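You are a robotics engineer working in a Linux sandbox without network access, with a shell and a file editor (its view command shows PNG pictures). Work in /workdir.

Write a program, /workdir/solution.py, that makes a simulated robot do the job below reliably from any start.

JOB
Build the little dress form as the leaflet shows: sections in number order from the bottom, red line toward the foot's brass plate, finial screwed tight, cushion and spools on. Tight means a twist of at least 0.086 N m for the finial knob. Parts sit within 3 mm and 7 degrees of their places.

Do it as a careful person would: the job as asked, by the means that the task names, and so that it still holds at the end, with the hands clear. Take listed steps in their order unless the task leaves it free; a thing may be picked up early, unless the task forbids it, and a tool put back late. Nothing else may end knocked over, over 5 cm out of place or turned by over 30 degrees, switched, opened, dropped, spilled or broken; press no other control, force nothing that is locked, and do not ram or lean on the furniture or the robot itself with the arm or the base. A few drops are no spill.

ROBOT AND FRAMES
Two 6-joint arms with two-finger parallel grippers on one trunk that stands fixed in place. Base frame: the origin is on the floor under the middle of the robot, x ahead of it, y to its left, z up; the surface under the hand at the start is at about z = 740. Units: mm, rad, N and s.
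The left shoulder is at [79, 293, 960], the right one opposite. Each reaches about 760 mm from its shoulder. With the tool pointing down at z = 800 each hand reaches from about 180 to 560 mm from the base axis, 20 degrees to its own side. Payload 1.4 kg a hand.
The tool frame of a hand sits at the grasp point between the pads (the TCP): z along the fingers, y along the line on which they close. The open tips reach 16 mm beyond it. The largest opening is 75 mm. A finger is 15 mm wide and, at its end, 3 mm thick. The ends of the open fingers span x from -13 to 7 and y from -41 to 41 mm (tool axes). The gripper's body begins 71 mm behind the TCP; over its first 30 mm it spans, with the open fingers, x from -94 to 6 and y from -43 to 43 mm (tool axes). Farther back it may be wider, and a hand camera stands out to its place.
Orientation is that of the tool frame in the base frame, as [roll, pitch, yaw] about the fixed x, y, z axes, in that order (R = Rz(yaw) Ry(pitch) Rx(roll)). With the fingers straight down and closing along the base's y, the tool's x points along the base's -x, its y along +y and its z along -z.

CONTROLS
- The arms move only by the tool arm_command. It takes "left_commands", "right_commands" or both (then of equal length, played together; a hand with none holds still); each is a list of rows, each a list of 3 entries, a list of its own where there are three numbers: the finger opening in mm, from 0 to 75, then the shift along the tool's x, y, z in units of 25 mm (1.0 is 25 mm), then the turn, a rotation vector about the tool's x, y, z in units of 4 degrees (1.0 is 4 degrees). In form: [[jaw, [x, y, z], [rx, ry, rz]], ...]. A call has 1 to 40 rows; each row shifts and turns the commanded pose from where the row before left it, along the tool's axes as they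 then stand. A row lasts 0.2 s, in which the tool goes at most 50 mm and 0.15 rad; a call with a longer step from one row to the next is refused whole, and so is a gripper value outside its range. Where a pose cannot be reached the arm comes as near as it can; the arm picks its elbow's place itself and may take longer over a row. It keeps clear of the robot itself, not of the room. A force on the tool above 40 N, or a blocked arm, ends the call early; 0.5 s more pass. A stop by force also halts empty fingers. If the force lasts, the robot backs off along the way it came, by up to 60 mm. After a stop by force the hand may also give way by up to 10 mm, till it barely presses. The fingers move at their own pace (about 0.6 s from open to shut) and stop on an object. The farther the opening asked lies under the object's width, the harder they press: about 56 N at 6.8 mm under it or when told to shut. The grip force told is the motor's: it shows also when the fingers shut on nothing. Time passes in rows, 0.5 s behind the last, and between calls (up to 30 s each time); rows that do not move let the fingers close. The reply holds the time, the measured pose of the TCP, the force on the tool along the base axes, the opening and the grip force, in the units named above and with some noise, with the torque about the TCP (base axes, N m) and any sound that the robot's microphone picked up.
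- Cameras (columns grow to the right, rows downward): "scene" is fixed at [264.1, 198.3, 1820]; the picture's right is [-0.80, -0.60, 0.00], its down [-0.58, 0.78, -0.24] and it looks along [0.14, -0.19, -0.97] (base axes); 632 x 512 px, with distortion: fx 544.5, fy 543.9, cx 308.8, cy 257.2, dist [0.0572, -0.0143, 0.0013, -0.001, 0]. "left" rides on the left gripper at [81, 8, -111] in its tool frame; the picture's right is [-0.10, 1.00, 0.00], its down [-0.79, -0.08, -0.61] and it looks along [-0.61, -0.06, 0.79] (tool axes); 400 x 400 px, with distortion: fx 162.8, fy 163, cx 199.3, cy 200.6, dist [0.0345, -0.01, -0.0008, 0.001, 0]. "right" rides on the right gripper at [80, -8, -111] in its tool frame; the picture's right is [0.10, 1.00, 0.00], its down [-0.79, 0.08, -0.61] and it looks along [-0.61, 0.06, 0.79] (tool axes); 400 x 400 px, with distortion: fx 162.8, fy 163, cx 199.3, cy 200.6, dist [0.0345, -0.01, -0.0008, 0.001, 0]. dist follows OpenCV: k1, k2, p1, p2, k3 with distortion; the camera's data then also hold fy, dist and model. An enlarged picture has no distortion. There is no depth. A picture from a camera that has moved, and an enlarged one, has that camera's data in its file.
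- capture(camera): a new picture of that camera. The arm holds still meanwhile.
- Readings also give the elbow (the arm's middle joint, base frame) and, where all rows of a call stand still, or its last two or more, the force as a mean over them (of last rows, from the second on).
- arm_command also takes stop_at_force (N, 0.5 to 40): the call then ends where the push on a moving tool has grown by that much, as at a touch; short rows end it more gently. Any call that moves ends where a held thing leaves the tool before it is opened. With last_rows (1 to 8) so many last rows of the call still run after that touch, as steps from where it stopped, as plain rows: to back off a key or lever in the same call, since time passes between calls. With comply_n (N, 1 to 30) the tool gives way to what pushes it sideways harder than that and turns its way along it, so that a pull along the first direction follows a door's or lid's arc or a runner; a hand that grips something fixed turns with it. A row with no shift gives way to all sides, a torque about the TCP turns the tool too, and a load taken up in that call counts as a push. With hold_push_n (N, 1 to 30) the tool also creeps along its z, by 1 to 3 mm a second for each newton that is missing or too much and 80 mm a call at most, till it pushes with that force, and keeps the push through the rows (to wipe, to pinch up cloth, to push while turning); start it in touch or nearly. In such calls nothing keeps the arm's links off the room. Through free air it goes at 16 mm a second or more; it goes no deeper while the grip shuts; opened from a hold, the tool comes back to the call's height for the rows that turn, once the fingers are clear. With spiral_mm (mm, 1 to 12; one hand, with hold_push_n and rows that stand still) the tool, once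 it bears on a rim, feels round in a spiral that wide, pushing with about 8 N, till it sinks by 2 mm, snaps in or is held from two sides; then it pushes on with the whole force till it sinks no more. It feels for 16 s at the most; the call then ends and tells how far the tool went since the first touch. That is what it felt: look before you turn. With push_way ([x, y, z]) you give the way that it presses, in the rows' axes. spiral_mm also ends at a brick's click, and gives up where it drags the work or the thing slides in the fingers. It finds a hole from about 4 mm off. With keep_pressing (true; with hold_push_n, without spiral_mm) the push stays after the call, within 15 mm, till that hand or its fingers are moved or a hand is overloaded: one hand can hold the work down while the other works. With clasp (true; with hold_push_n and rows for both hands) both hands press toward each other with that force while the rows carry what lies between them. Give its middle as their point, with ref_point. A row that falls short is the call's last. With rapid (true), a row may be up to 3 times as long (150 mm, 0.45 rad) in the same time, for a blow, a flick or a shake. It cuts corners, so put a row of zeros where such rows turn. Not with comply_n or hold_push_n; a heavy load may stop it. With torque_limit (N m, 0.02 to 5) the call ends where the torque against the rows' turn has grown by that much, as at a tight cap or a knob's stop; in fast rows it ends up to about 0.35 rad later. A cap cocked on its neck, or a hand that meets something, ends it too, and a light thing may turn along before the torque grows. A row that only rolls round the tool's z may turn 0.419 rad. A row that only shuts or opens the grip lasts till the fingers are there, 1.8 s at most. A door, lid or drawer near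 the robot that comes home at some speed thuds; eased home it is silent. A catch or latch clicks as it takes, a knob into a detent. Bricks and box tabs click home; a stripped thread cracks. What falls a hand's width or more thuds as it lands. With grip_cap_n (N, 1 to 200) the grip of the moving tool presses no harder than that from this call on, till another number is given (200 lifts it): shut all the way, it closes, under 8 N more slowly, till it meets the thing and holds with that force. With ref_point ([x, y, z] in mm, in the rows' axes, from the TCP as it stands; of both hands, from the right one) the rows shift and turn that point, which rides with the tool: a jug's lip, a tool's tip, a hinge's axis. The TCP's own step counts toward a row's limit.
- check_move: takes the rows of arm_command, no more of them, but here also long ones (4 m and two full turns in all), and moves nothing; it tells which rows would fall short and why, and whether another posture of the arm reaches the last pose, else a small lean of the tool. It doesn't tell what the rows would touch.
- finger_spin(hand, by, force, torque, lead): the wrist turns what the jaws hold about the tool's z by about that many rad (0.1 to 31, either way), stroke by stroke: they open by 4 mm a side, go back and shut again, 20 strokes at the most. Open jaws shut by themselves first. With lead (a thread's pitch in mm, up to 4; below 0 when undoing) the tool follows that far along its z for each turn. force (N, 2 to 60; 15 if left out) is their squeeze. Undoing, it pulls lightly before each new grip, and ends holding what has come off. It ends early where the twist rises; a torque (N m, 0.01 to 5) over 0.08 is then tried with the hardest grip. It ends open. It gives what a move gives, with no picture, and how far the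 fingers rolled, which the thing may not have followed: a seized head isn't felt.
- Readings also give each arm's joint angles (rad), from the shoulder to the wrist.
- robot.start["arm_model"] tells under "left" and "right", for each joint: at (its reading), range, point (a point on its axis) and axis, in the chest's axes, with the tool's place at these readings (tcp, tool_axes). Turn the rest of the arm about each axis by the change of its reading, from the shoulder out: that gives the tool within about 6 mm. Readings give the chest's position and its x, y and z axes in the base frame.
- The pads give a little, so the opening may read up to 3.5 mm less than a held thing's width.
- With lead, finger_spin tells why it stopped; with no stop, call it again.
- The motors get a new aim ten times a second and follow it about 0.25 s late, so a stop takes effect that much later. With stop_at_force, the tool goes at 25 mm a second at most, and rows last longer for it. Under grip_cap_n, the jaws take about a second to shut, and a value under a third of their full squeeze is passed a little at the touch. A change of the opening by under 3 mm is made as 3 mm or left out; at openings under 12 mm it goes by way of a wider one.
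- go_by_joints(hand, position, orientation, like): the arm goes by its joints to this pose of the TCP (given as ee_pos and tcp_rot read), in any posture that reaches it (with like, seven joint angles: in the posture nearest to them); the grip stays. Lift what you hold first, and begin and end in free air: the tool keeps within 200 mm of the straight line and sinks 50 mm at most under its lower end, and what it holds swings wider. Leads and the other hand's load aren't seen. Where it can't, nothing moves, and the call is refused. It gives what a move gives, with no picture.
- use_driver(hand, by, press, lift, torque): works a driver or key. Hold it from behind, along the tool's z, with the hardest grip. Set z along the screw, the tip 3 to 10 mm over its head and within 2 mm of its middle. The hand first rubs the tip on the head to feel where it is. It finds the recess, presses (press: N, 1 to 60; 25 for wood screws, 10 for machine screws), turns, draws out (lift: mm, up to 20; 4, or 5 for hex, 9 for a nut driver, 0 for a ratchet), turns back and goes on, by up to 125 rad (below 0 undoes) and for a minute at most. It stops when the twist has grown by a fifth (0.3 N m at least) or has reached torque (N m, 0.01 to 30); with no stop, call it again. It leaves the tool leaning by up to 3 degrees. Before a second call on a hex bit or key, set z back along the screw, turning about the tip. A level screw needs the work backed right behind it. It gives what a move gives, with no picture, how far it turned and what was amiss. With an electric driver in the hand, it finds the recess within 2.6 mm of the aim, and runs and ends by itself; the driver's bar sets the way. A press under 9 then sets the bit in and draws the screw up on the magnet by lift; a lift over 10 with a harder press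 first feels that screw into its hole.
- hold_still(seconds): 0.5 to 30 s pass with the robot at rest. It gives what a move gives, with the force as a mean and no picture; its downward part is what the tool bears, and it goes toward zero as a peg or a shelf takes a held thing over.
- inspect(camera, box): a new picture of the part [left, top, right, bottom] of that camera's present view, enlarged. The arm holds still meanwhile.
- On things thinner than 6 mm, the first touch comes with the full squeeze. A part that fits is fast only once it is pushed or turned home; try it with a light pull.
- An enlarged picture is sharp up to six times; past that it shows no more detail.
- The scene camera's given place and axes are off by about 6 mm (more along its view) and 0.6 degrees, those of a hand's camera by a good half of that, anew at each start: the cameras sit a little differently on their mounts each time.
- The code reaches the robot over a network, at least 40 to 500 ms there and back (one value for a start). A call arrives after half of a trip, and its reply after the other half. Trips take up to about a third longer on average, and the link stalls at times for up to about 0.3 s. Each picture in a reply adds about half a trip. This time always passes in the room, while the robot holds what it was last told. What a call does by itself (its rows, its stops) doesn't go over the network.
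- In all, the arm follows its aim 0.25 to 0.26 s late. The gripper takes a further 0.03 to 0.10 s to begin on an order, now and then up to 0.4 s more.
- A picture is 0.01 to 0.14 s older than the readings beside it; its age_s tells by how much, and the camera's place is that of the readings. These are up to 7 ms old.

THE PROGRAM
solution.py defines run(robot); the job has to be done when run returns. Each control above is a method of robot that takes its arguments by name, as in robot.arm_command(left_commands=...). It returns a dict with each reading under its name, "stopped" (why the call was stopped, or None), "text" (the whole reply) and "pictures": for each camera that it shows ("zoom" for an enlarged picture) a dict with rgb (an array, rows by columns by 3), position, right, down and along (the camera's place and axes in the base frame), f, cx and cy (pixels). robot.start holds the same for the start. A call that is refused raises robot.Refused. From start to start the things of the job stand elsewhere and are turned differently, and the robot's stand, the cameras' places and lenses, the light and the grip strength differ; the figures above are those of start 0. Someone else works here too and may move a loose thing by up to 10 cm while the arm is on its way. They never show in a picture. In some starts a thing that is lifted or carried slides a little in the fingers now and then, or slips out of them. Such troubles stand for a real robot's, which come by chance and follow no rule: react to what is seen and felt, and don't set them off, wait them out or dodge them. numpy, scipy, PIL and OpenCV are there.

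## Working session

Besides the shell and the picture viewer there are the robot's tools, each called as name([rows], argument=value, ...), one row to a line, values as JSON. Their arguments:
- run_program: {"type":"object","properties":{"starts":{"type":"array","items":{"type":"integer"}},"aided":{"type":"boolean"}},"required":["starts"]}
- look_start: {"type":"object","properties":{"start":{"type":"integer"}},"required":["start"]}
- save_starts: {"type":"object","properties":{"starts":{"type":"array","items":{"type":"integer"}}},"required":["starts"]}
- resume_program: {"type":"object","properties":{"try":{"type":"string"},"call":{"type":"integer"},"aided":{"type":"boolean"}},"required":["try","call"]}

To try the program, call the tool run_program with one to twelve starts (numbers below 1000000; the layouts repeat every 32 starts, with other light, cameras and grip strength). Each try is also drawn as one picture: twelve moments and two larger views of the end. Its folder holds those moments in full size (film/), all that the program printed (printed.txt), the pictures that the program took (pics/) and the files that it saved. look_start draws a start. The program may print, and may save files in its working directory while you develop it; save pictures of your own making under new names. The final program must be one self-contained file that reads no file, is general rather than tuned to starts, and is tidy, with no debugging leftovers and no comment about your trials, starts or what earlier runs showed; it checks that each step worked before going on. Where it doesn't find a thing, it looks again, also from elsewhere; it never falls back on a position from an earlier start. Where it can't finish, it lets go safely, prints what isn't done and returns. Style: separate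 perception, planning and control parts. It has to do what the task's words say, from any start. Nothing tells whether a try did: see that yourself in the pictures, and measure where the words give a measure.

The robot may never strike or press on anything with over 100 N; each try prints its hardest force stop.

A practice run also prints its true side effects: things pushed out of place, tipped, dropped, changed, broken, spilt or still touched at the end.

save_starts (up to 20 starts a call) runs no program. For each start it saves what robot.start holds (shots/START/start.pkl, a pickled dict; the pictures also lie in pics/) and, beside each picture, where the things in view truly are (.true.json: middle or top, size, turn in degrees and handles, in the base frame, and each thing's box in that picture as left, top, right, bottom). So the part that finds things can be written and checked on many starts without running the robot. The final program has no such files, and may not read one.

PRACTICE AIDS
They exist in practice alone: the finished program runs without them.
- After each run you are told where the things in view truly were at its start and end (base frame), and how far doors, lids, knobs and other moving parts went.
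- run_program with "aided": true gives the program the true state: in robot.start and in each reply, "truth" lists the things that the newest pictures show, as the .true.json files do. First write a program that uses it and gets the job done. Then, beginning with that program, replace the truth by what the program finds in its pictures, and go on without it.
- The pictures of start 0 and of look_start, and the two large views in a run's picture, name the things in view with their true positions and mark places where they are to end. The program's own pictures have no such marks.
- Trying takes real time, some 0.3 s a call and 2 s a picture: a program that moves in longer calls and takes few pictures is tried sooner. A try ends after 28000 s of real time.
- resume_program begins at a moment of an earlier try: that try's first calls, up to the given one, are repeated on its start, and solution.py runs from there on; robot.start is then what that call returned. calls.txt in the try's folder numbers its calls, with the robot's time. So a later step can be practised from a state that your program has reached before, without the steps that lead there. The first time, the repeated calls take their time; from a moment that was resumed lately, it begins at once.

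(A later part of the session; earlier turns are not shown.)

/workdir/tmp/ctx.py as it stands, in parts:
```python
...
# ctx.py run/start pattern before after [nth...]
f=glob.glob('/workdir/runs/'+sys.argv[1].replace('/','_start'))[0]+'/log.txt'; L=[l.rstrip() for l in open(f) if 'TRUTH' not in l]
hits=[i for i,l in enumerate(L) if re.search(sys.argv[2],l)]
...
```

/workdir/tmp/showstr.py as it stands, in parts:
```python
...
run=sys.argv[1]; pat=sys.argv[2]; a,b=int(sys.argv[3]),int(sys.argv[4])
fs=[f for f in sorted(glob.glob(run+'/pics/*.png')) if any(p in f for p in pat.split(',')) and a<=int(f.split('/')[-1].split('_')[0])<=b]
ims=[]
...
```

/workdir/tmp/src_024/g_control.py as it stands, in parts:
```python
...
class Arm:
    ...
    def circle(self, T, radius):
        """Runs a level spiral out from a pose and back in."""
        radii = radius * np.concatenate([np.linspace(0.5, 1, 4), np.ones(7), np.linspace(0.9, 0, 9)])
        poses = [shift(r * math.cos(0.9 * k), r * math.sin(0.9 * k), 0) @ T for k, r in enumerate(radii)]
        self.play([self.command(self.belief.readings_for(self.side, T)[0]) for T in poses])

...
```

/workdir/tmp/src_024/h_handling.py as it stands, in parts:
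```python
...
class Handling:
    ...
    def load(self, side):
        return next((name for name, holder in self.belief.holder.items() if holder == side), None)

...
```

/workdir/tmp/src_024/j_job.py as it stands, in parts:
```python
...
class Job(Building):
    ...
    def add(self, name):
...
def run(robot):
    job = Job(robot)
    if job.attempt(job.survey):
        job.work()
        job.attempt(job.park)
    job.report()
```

View /workdir/tmp/o.png

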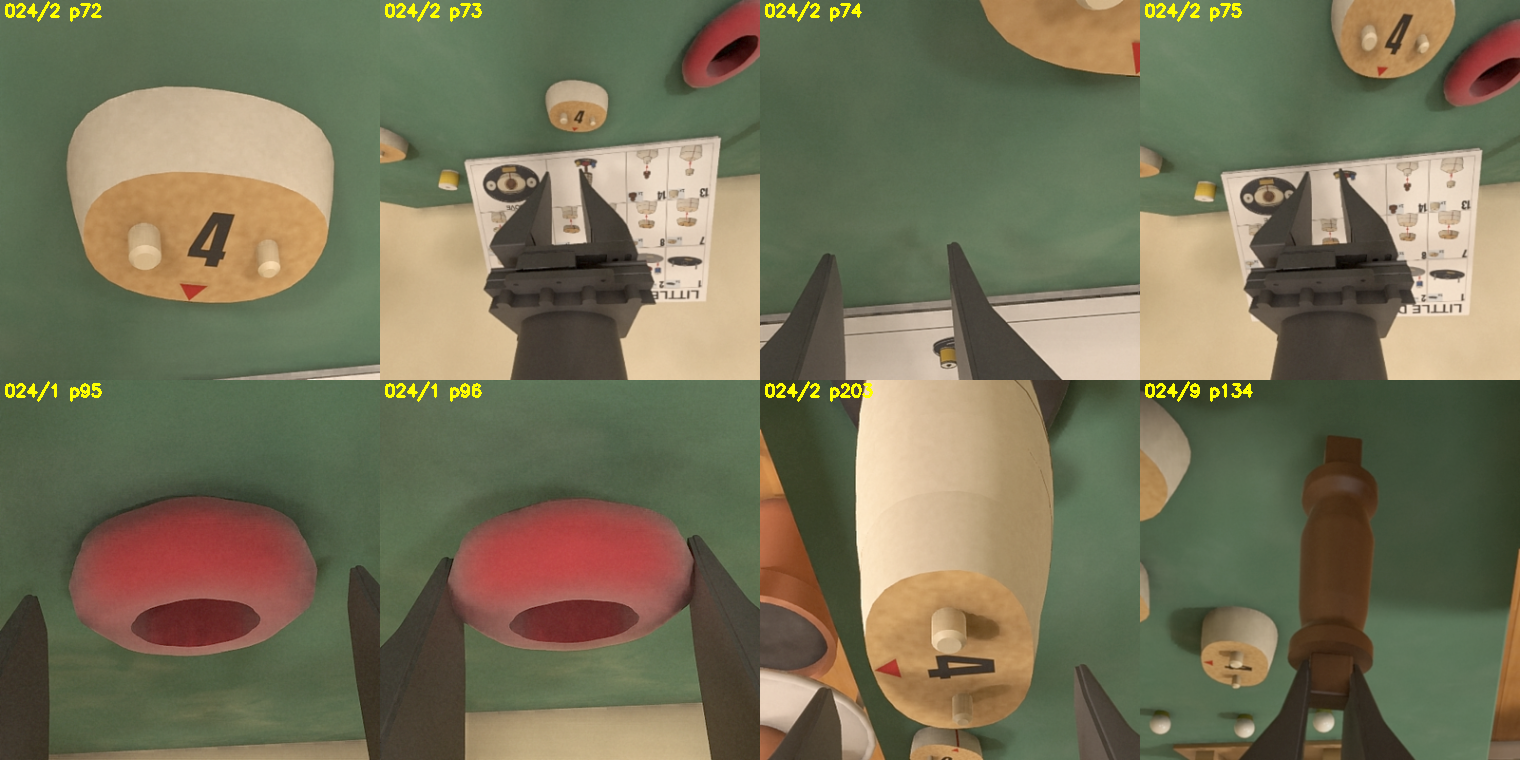

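```bash
cd /workdir; cat > tmp/ov.py <<'E'
import sys,glob,cv2,pickle,numpy as np
# ov.py run/start:pic[:name] ...  overlay of the fitted outlines (green good, red off, blue weak)
ims=[]
for a in sys.argv[1:]:
    run,i,*nm=a.split(':'); i=int(i)
    d=glob.glob('/workdir/runs/'+run.replace('/','_start'))[0]
    fs=sorted([f for f in glob.glob(d+'/pics/*.png') if not f.split('/')[-1].startswith('000_')],key=lambda f:int(f.split('/')[-1].split('_')[0]))
    im=cv2.imread(fs[i-1]); s=500/im.shape[1]; im=cv2.resize(im,None,fx=s,fy=s,interpolation=cv2.INTER_CUBIC); im=(255*(im/255.)**0.75).astype(np.uint8)
    seen=set()
    for p,kind,name,px,e,st in pickle.load(open(d+'/log_marks.pkl','rb')):
        if p==i and (not nm or nm[0] in name) and name not in seen:
            seen.add(name)
            for (u,v),ee,ss in zip(px.astype(float),e,st): cv2.circle(im,(int((u+.5)*s),int((v+.5)*s)),1,(255,80,0) if ss<.25 else (0,255,0) if abs(ee)<1.4 else (0,0,255),-1)
    cv2.putText(im,'%s p%d'%(run,i),(4,16),0,0.55,(0,255,255),2); ims.append(im[:500,:500])
cols=min(len(ims),3)
while len(ims)%cols: ims.append(np.zeros_like(ims[0]))
cv2.imwrite('/workdir/tmp/o.png',np.vstack([np.hstack(ims[i:i+cols]) for i in range(0,len(ims),cols)]))
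E
python3 tmp/ov.py 024/1:95 024/1:97 024/7:126 024/8:72 024/8:73 024/7:91; python3 - <<'E'
import pickle
L=pickle.load(open('/workdir/runs/024_start8/log.pkl','rb'))
for i in (117,118,119,120): print(i,L[i][0],{k:v for k,v in L[i][2].items() if k.startswith('left') and 'joint' not in k and 'elbow' not in k})
print(L[119][1]); print(L[119][2]['text'][:600])
E
```

```text
117 arm_command {'left_ee_pos': [316.4, 284.1, 757.4], 'left_tcp_rot': [3.132, 0.236, 2.674], 'left_force': [-1.0, 0.8, 6.7], 'left_torque': [-0.14, 0.08, -0.03], 'left_finger_gap': 55.4, 'left_grasp_force': 15.4}
118 arm_command {'left_ee_pos': [316.5, 284.6, 757.4], 'left_tcp_rot': [3.135, 0.237, 2.676], 'left_force': [-1.9, 0.4, 4.9], 'left_torque': [-0.11, 0.04, 0.0], 'left_finger_gap': 55.4, 'left_grasp_force': 15.4}
119 arm_command {'left_ee_pos': [316.9, 285.0, 755.8], 'left_tcp_rot': [3.133, 0.236, 2.676], 'left_force': [-0.1, 0.0, 2.4], 'left_mean force': [-1.34, 0.76, 7.61], 'left_torque': [-0.11, 0.07, 0.0], 'left_finger_gap': 69.4, 'left_grasp_force': 0.1}
120 arm_command {'left_ee_pos': [316.9, 285.0, 755.8], 'left_tcp_rot': [3.133, 0.236, 2.676], 'left_force': [-0.2, 0.5, 1.5], 'left_mean force': [-0.57, 0.47, 1.55], 'left_torque': [-0.02, 0.01, 0.0], 'left_finger_gap': 69.4, 'left_grasp_force': 0.0}
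{'left_commands': [[69.4, [0.0, 0.0, 0.0], [0.0, 0.0, 0.0]], [69.4, [0.0, 0.0, 0.0], [0.0, 0.0, 0.0]], [69.4, [0.0, 0.0, 0.0], [0.0, 0.0, 0.0]]], 'grip_cap_n': 200}
time: 191.5
left_ee_pos: [316.9, 285.0, 755.8]
left_tcp_rot: [3.133, 0.236, 2.676]
left_force: [-0.1, 0.0, 2.4]
left_mean force: [-1.34, 0.76, 7.61]
left_torque: [-0.11, 0.07, 0.0]
left_finger_gap: 69.4
left_grasp_force: 0.1
left_joint angles: [0.07, 0.326, 0.0, 2.47, 0.126, 1.489, -0.387]
left_elbow: [163.9, 292.9, 1210.1]
right_ee_pos: [249.0, -430.5, 1001.6]
right_tcp_rot: [3.14, 0.211, 2.541]
right_force: [0.4, 0.3, 0.0]
right_mean force: [0.56, 0.37, -0.02]
right_torque: [0.0, 0.01, 0.03]
right_finger_gap: 70.7
right_grasp_force: 0.2
right_joint angles: [-0.606, -0.185, 0.0, 1.892, 1.225,
```

View /workdir/tmp/o.png

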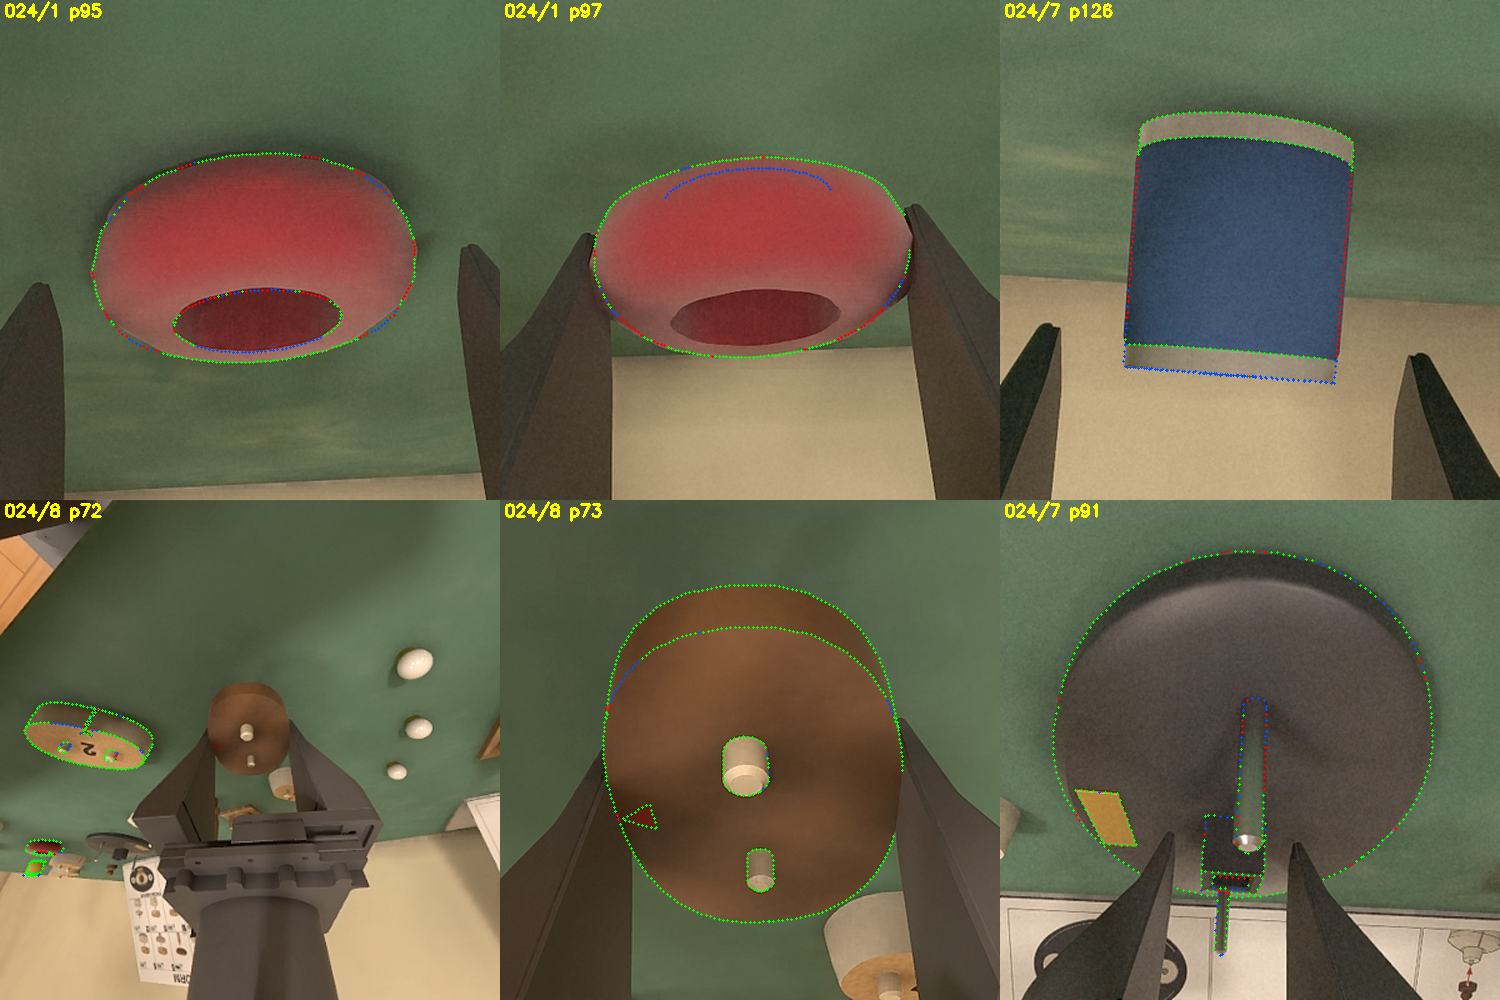

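```bash
cd /workdir; ls; ls src tmp | head -100; wc -l src/*
```

```text
pics
runs
shots
solution.py
src
start0
tmp
src:
a_geometry.py
b_shapes.py
c_vision.py
d_belief.py
e_eyes.py
f_planning.py
g_control.py
h_handling.py
i_building.py
j_job.py
kin0.py
models0.py
vis0.py
z_dev.py

tmp:
a.png
armfit.py
armfit2.py
b.png
build.py
bundle.py
collect1.py
colstats.py
cover.py
ctx.py
digits.pkl
ed.py
f.png
finger.npy
fingerfit.py
fingerfit2.py
h_job_old.py
init_views.py
last.py
layouts.py
lint.py
m0.png
m1.png
m2.png
main_all.py
main_fin.py
main_fin2.py
main_probe.py
main_steps.py
main_survey.py
main_swing.py
mont.py
o.png
orbit.py
ov.py
params.json
params_a.json
plotf.py
rect.py
replay_aims.py
resume.txt
sagfit.py
sh.py
showfit.py
showmap.py
showstr.py
src_014
src_021
src_024
strokes.py
views.pkl
views2.pkl
views2_a.pkl
yaws.py
   163 src/a_geometry.py
   230 src/b_shapes.py
   246 src/c_vision.py
   136 src/d_belief.py
   257 src/e_eyes.py
   327 src/f_planning.py
   173 src/g_control.py
   203 src/h_handling.py
   256 src/i_building.py
   132 src/j_job.py
    71 src/kin0.py
    64 src/models0.py
   112 src/vis0.py
   121 src/z_dev.py
  2491 total
```

```bash
cd /workdir; cat src/a_geometry.py src/b_shapes.py
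```

```text
"""Builds the little dress form with two soft arms and their wrist cameras.

Units are mm, rad and N. A pose is a 4 x 4 matrix; a twist is a shift followed by a rotation vector.
Each part has its origin in the middle of its underside, z up, and its front (red line, plate) at -y.
"""
import collections
import copy
import functools
import itertools
import math

import cv2
import numpy as np
from scipy import ndimage
from scipy.spatial import cKDTree
from scipy.spatial.transform import Rotation

# ======================================================================================================
# Geometry and kinematics
# ======================================================================================================

TABLE = 740.0
UP = np.array([0.0, 0.0, 1.0])
norm = np.linalg.norm


def rx(a):
    c, s = math.cos(a), math.sin(a)
    return np.array([[1, 0, 0], [0, c, -s], [0, s, c]])


def ry(a):
    c, s = math.cos(a), math.sin(a)
    return np.array([[c, 0, s], [0, 1, 0], [-s, 0, c]])


def rz(a):
    c, s = math.cos(a), math.sin(a)
    return np.array([[c, -s, 0], [s, c, 0], [0, 0, 1]])


def pose(R=np.eye(3), p=(0, 0, 0)):
    T = np.eye(4)
    T[:3, :3], T[:3, 3] = R, p
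    return T


def shift(x, y, z):
    return pose(p=(x, y, z))


def inv(T):
    return pose(T[:3, :3].T, -T[:3, :3].T @ T[:3, 3])


def carry(T, points):
    return np.asarray(points) @ T[:3, :3].T + T[:3, 3]


def nudge(t):
    """The pose of a twist."""
    return pose(cv2.Rodrigues(np.array(t[3:], float))[0], t[:3])


def twist(T):
    """The twist of a pose."""
    return np.concatenate([T[:3, 3], Rotation.from_matrix(T[:3, :3]).as_rotvec()])


def adjoint(T):
    """Takes small twists from the frame T to its parent frame."""
    x, y, z = T[:3, 3]
    A = np.zeros((6, 6))
    A[:3, :3] = A[3:, 3:] = T[:3, :3]
    A[:3, 3:] = np.array([[0, -z, y], [z, 0, -x], [-y, x, 0]]) @ T[:3, :3]
    return A


def blend(A, B, share):
    """The pose that lies a share of the straight way from A to B."""
    return A @ nudge(twist(inv(A) @ B) * share)


def wrap(angle):
    return (angle + math.pi) % math.tau - math.pi


def heading(T):
    return math.atan2(T[1, 0], T[0, 0])


def lean(T):
    """How far the z axis of a pose is off the vertical."""
    return math.acos(np.clip(T[2, 2], -1, 1))


def standing(x, y, yaw=0.0):
    return pose(rz(yaw), (x, y, TABLE))


DOWN = np.diag([-1.0, 1.0, -1.0])


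def tool(position, azimuth, tilt):
    """A hand whose fingers close level and point down, tilted forward along the azimuth."""
    return pose(rz(azimuth) @ ry(-tilt) @ DOWN, position)


SIDES = {"left": 1, "right": -1}
SHOULDER = {side: np.array([60.0, 300.0 * s, 960.0]) for side, s in SIDES.items()}
MOUNT = {side: pose(rz(math.pi / 2 + 0.0977 * s) @ rx(-0.659), (80.4, 7.87 * s, -110.8))
         for side, s in SIDES.items()}
UPPER_ARM, FOREARM, WRIST, HAND = 264.0, np.array([245.0, 0.0, 60.0]), 74.0, np.array([44.0, 0.0, 166.3])
JOINT_LOW = np.array([-2.5, -1.536, -1.15, -3.107, -1.536, -2.059])
JOINT_HIGH = np.array([2.5, 2.059, 1.483, -0.035, 1.536, 2.059])
LINK_MASS = np.array([1.4, 1.0, 0.4, 0.4, 0.9])


def chain(side, q):
    """The tool's pose, and a point on each joint's axis and that axis."""
    turned = rz(q[0])
    shoulder = SHOULDER[side] + turned[:, 0] * 20
    elbow = shoulder + (turned @ ry(q[1]))[:, 2] * UPPER_ARM
    wrist = elbow + turned @ ry(q[1] + q[2]) @ FOREARM
    pitched = turned @ ry(q[1] + q[2] + q[3])
    knuckle = wrist - pitched[:, 2] * WRIST
    R = pitched @ rx(-q[4]) @ rz(-q[5]) @ DOWN
    points = np.array([SHOULDER[side], shoulder, elbow, wrist, knuckle, knuckle])
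    axes = np.array([UP, turned[:, 1], turned[:, 1], turned[:, 1], -pitched[:, 0], R[:, 2]])
    return pose(R, knuckle + R @ HAND), points, axes


def forward(side, q):
    return chain(side, q)[0]


def joints(side, T):
    """The joint angles for a tool pose, and how far (rad) they stay inside their ranges."""
    knuckle = T[:3, 3] - T[:3, :3] @ HAND - SHOULDER[side]
    turn = math.atan2(knuckle[1], knuckle[0])
    M = rz(-turn) @ T[:3, :3] @ DOWN
    pitch = math.atan2(M[0, 2], M[2, 2])
    out = math.hypot(knuckle[0], knuckle[1]) - 20 + WRIST * math.sin(pitch)
    high = knuckle[2] + WRIST * math.cos(pitch)
    forearm = math.hypot(FOREARM[0], FOREARM[2])
    cosine = (out ** 2 + high ** 2 - UPPER_ARM ** 2 - forearm ** 2) / (2 * UPPER_ARM * forearm)
    bend = math.acos(max(-1.0, min(1.0, cosine)))
    lift = math.atan2(out, high) - math.atan2(forearm * math.sin(bend), UPPER_ARM + forearm * math.cos(bend))
    elbow = bend - math.atan2(FOREARM[0], FOREARM[2])
    q = np.array([turn, lift, elbow, pitch - lift - elbow, math.asin(max(-1.0, min(1.0, M[1, 2]))),
                  math.atan2(-M[1, 0], M[1, 1])])
    return q, min((q - JOINT_LOW).min(), (JOINT_HIGH - q).min())


def gravity_torques(T, points, axes):
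    """What the arm's own weight puts on each joint, in N m."""
    masses = np.array([(points[1] + points[2]) / 2, (points[2] + points[3]) / 2, points[3], points[4],
                       points[4] + T[:3, 2] * 55])
    torques = np.zeros(6)
    for joint, first in ((1, 0), (2, 1), (3, 3), (4, 4)):
        x, y, _ = LINK_MASS[first:] @ (masses[first:] - points[joint])
        torques[joint] = (axes[joint, 1] * x - axes[joint, 0] * y) * 0.00981
    return torques
from a_geometry import *

# ======================================================================================================
# Models of the parts and of the hand
# ======================================================================================================

# Colour of each material next to the felt's: log brightness, log red/green, log blue/green.
COLOURS = {
    "felt": (0.0, 0.0, 0.0), "cork": (0.48, 0.56, -0.24), "linen": (0.5, 0.38, 0.07), "peg": (0.8, 0.41, -0.01),
    "red": (-0.21, 1.5, 0.07), "wood": (-0.19, 0.68, -0.12), "dark wood": (-0.52, 0.65, -0.21),
    "iron": (-0.42, 0.38, 0.17), "dark iron": (-1.0, 0.28, 0.15), "brass": (0.0, 0.65, -0.95),
    "steel": (0.0, 0.33, 0.1), "cream": (0.92, 0.37, 0.14), "velvet": (-0.09, 1.25, 0.26),
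    "blue": (0.0, -0.08, 0.68), "yellow": (0.16, 0.5, -0.88), "hole": (-1.2, 0.4, 0.0),
    "gripper": (-0.7, 0.33, 0.2),
}
MATERIAL = {name: i for i, name in enumerate(COLOURS)}
PALETTE = np.array(list(COLOURS.values()))


def oval(half_width, front=None, back=None, power=2.0, corners=32):
    front = half_width if front is None else front
    back = front if back is None else back
    angle = np.arange(corners) * math.tau / corners
    c, s = np.cos(angle), np.sin(angle)
    return np.column_stack([half_width * np.sign(c) * abs(c) ** (2 / power),
                            np.where(s < 0, front, back) * np.sign(s) * abs(s) ** (2 / power)])


def disc(radius, corners=24):
    return oval(radius, corners=corners)


def rectangle(x0, x1, y0, y1):
    return np.array([[x1, y1], [x0, y1], [x0, y0], [x1, y0]], float)


def square(half):
    return rectangle(-half, half, -half, half)


class Shape:
    """A coloured triangle mesh that knows which of its edges show in a picture."""

    def __init__(self):
        self.vertices, self.faces, self.materials, self.edges = [], [], [], []

    def loft(self, rings, at=(0, 0), creased=False):
        """Adds a solid. A ring is (z, outline, material from there on, whether the ring is a sharp edge)."""
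        n, first, face0 = len(rings[0][1]), len(self.vertices), len(self.faces)
        for z, outline, _, _ in rings:
            self.vertices += [(x, y, z) for x, y in outline + at]
        self.vertices += [(*(outline.mean(0) + at), z) for z, outline, _, _ in (rings[-1], rings[0])]
        top, last = len(self.vertices) - 2, len(rings) - 1
        lid = face0 + 2 * n * last
        for k, (_, _, material, sharp) in enumerate(rings):
            for i in range(n):
                a, b = first + k * n + i, first + k * n + (i + 1) % n
                above = face0 + 2 * (k * n + i) if k < last else lid + i
                below = face0 + 2 * ((k - 1) * n + i) + 1 if k else lid + n + i
                self.edges.append((a, b, above, below, sharp))
                new = [(a, b, top)]
                if k < last:
                    new = [(a, b, b + n), (a, b + n, a + n)]
                    self.edges.append((a, a + n, above + 1, face0 + 2 * (k * n + (i - 1) % n), creased))
                self.faces += new
                self.materials += [MATERIAL[material]] * len(new)
        self.faces += [(first + (i + 1) % n, first + i, top + 1) for i in range(n)]
        self.materials += [MATERIAL[rings[0][2]]] * n
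        return self

    def paint(self, corners, material):
        """Adds a flat mark."""
        n, first, face = len(corners), len(self.vertices), len(self.faces)
        self.vertices += corners
        self.faces += [(first, first + i, first + i + 1) for i in range(1, n - 1)]
        self.materials += [MATERIAL[material]] * (n - 2)
        self.edges += [(first + i, first + (i + 1) % n, face, face, True) for i in range(n)]
        return self

    def finish(self):
        """Freezes the mesh and spreads points over it: few for rating colours, many for keeping clear of it."""
        self.vertices, self.faces = np.array(self.vertices, float), np.array(self.faces)
        self.materials, self.edges = np.array(self.materials), np.array(self.edges, int)
        a, b, c = self.vertices[self.faces].transpose(1, 0, 2)
        self.normals = np.cross(b - a, c - a)
        areas = norm(self.normals, axis=1) / 2
        self.normals /= 2 * areas[:, None] + 1e-12
        self.low, self.high = self.vertices.min(0), self.vertices.max(0)
        self.middle, self.height = np.array([0, 0, (self.low[2] + self.high[2]) / 2]), self.high[2]
        self.radius, self.size = norm(self.vertices[:, :2], axis=1).max(), norm(self.high - self.low)
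        total = np.cumsum(areas * (self.materials != MATERIAL["hole"]))

        def scatter(count):
            face = np.searchsorted(total, (np.arange(count) + 0.5) / count * total[-1])
            u, v = (np.arange(count)[:, None] * [0.7548777, 0.5698403] % 1).T[:, :, None]
            return a[face] + np.sqrt(u) * ((b - a)[face] * v + (c - a)[face] * (1 - v)), face

        self.patches, face = scatter(240)
        self.patch_normals, self.patch_materials = self.normals[face], self.materials[face]
        self.patch_area = total[-1] / 240
        self.skin = np.vstack([self.vertices, scatter(int(total[-1] / 30))[0]])
        return self


# Half width, front and back of the form at each joint between sections, and half way up each section.
SEAMS = [(43, 27, 29), (43.5, 27, 31), (41, 26, 29), (35, 24, 24), (31, 22, 20), (34, 25, 22), (38, 34, 24),
         (41, 26, 24)]
BELLIES = [(43.7, 27.3, 30.3), (42.6, 26.7, 30.3), (38.4, 25.3, 26.7), (33.4, 23.2, 22.2), (32.9, 23.7, 21.4),
           (36.3, 29.9, 23.5), (39.9, 30.4, 24.5)]
SECTION, PEG, PEGS = 21.0, 8.0, ((-16.0, 4.0), (16.0, 2.75))
PIN = 62.6


def contour(half_width, front, back):
    return oval(half_width, front, back, 2.37)


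def with_mark(shape, z, front):
    return shape.paint([(x, y - front, z + 0.02) for x, y in ((0, 0.6), (4, 7.1), (-4, 7.1))], "red")


def with_line(shape, *ridge):
    """Draws the red line up the front, through points (z, front)."""
    for low, high in zip(ridge, ridge[1:]):
        shape.paint([(x, -0.1 - front, z) for x, (z, front) in ((-0.9, low), (0.9, low), (0.9, high), (-0.9, high))], "red")
    return shape


def with_pegs(shape, z):
    for x, r in PEGS:
        shape.loft([(z, disc(r, 12), "linen", 0), (z + PEG - 1.35, disc(r, 12), "peg", 0),
                    (z + PEG, disc(r - 1.35, 12), "peg", 0)], (x, 0))
    return shape


def section_shape(number):
    shape = Shape().loft([(0, contour(*SEAMS[number - 1]), "linen", 1),
                          (SECTION / 2, contour(*BELLIES[number - 1]), "linen", 0),
                          (SECTION, contour(*SEAMS[number]), "cork", 1)])
    with_line(shape, (0, SEAMS[number - 1][1]), (SECTION / 2, BELLIES[number - 1][1]), (SECTION, SEAMS[number][1]))
    return with_mark(with_pegs(shape, SECTION), SECTION, SEAMS[number][1])


def board_shape():
    rim = np.array(SEAMS[0])
    shape = Shape().loft([(0, contour(*rim - 5.9), "dark wood", 1), (7, contour(*rim), "dark wood", 0),
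                          (18, contour(*rim), "wood", 1)])
    return with_mark(with_pegs(shape, 18), 18, rim[1])


def shoulder_shape():
    shape = Shape().loft([(0, contour(*SEAMS[7]), "linen", 1), (9, contour(43.5, 22.4, 23.1), "linen", 0),
                          (14.2, contour(35.6, 19.8, 21), "linen", 0), (21, contour(19, 16, 17), "cork", 1)])
    shape.loft([(21, disc(3, 12), "steel", 0), (46, disc(3, 12), "steel", 0), (46.8, disc(2, 12), "steel", 0)])
    return with_mark(with_line(shape, (0, SEAMS[7][1]), (9, 22.4), (14.2, 19.8), (21, 16)), 21, 16)


def neck_shape():
    return Shape().loft([(0, disc(15.5), "linen", 1), (18, disc(13), "cream", 1), (18, disc(3.7), "hole", 1),
                         (1, disc(3.7), "hole", 0)])


def spool_shape(thread):
    return Shape().loft([(0, disc(14.55), "linen", 1), (3, disc(14.55), thread, 1), (29, disc(14.55), "linen", 1),
                         (32, disc(14.55), "cream", 1), (32, disc(3.8), "hole", 1), (1, disc(3.8), "hole", 0)])


def finial_shape():
    ball = [(20 + 9 * math.sin(a), disc(9 * math.cos(a)), "wood", 0) for a in np.radians([-40, -15, 10, 35, 58, 80])]
    return Shape().loft([(0, disc(14), "dark wood", 1), (10, disc(14), "wood", 1), (13.4, disc(6.3), "wood", 0),
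                         *ball])


def cushion_shape():
    outside = [(10 + 10 * math.sin(a), disc(21.2 + 7.7 * math.cos(a)), "velvet", 0)
               for a in np.radians([-90, -55, -25, 0, 25, 55, 90])]
    return Shape().loft([*outside, (20, disc(14.9), "hole", 1), (0.1, disc(14.9), "felt", 0)])


def foot_shape():
    def plate(inset):
        return oval(86.7 - inset, 57.7 - inset, corners=48)

    shape = Shape().loft([(0, plate(0), "dark iron", 1), (8.25, plate(0), "iron", 0), (12, plate(4.8), "iron", 0)])
    shape.loft([(12, square(10), "dark iron", 1), (32, square(10), "iron", 1), (32, square(6.1), "dark iron", 1),
                (13, square(6.1), "dark iron", 0)])
    for x in (-PIN, PIN):
        shape.loft([(12, disc(2.55, 12), "steel", 0), (44.9, disc(2.55, 12), "cream", 0),
                    (46.4, disc(1.05, 12), "cream", 0)], (x, 0))
    return shape.paint([(x, y, 12.5) for x, y in rectangle(-20, 20, -50, -37.1)], "brass")


def pole_shape():
    turned = [(17.8, 12.45, "dark wood", 1), (22.6, 12.45, "wood", 0), (26.5, 9.0, "dark wood", 0),
              (38, 11.75, "dark wood", 0), (71.4, 9.9, "dark wood", 0), (75.4, 12.5, "dark wood", 0),
              (80, 12.5, "wood", 1)]
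    shape = Shape().loft([(0, square(5.7), "dark wood", 1), (17.8, square(5.7), "wood", 0)])
    shape.loft([(z, disc(r), material, sharp) for z, r, material, sharp in turned])
    return shape.loft([(80, square(5.7), "dark wood", 1), (92.7, square(5.7), "wood", 1)])


SECTIONS = [f"section {number}" for number in range(1, 8)]
SHAPES = {name: shape.finish() for name, shape in {
    "foot": foot_shape(), "blue spool": spool_shape("blue"), "cushion": cushion_shape(),
    "yellow spool": spool_shape("yellow"), "pole": pole_shape(), "hem board": board_shape(),
    **{name: section_shape(number + 1) for number, name in enumerate(SECTIONS)},
    "shoulder": shoulder_shape(), "neck": neck_shape(), "finial": finial_shape()}.items()}
ROUND = {"blue spool", "yellow spool", "cushion", "neck", "finial"}

# A finger's cross sections: the tool's z, its back edge (x), and its inner and outer face (y) when shut.
FINGER = [(-62, -90, 3.8, 23), (-53, -90, 3.5, 23), (-44, -65.6, 2.7, 21.4), (-33, -48.2, 2.0, 16.6),
          (-20, -36.7, 1.3, 11.2), (-7, -25.2, 0.5, 6.7), (4, -15.4, 0, 5.0), (16, -4.5, 0, 2.7)]
FINGER_FRONT, TIP, WIDEST = 7.0, 16.0, 75.0


def add_finger(shape, sign, gap):
    def outline(back, inner, outer):
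        return rectangle(back, FINGER_FRONT, *sorted((sign * (gap / 2 + inner), sign * (gap / 2 + outer))))

    return shape.loft([(z, outline(*rest), "gripper", 0) for z, *rest in FINGER])


@functools.lru_cache(None)
def finger_shapes(gap):
    return [add_finger(Shape(), sign, gap).finish() for sign in (1, -1)]


OPEN_FINGERS = add_finger(add_finger(Shape(), 1, WIDEST), -1, WIDEST).finish()
PALM = [Shape().loft([(z, outline, "gripper", 0) for z in span]).finish() for span, outline in (
    ((-101, -58), rectangle(-94, 12, -62, 62)), ((-160, -101), disc(36, 12) + [-44, 0]))]
```

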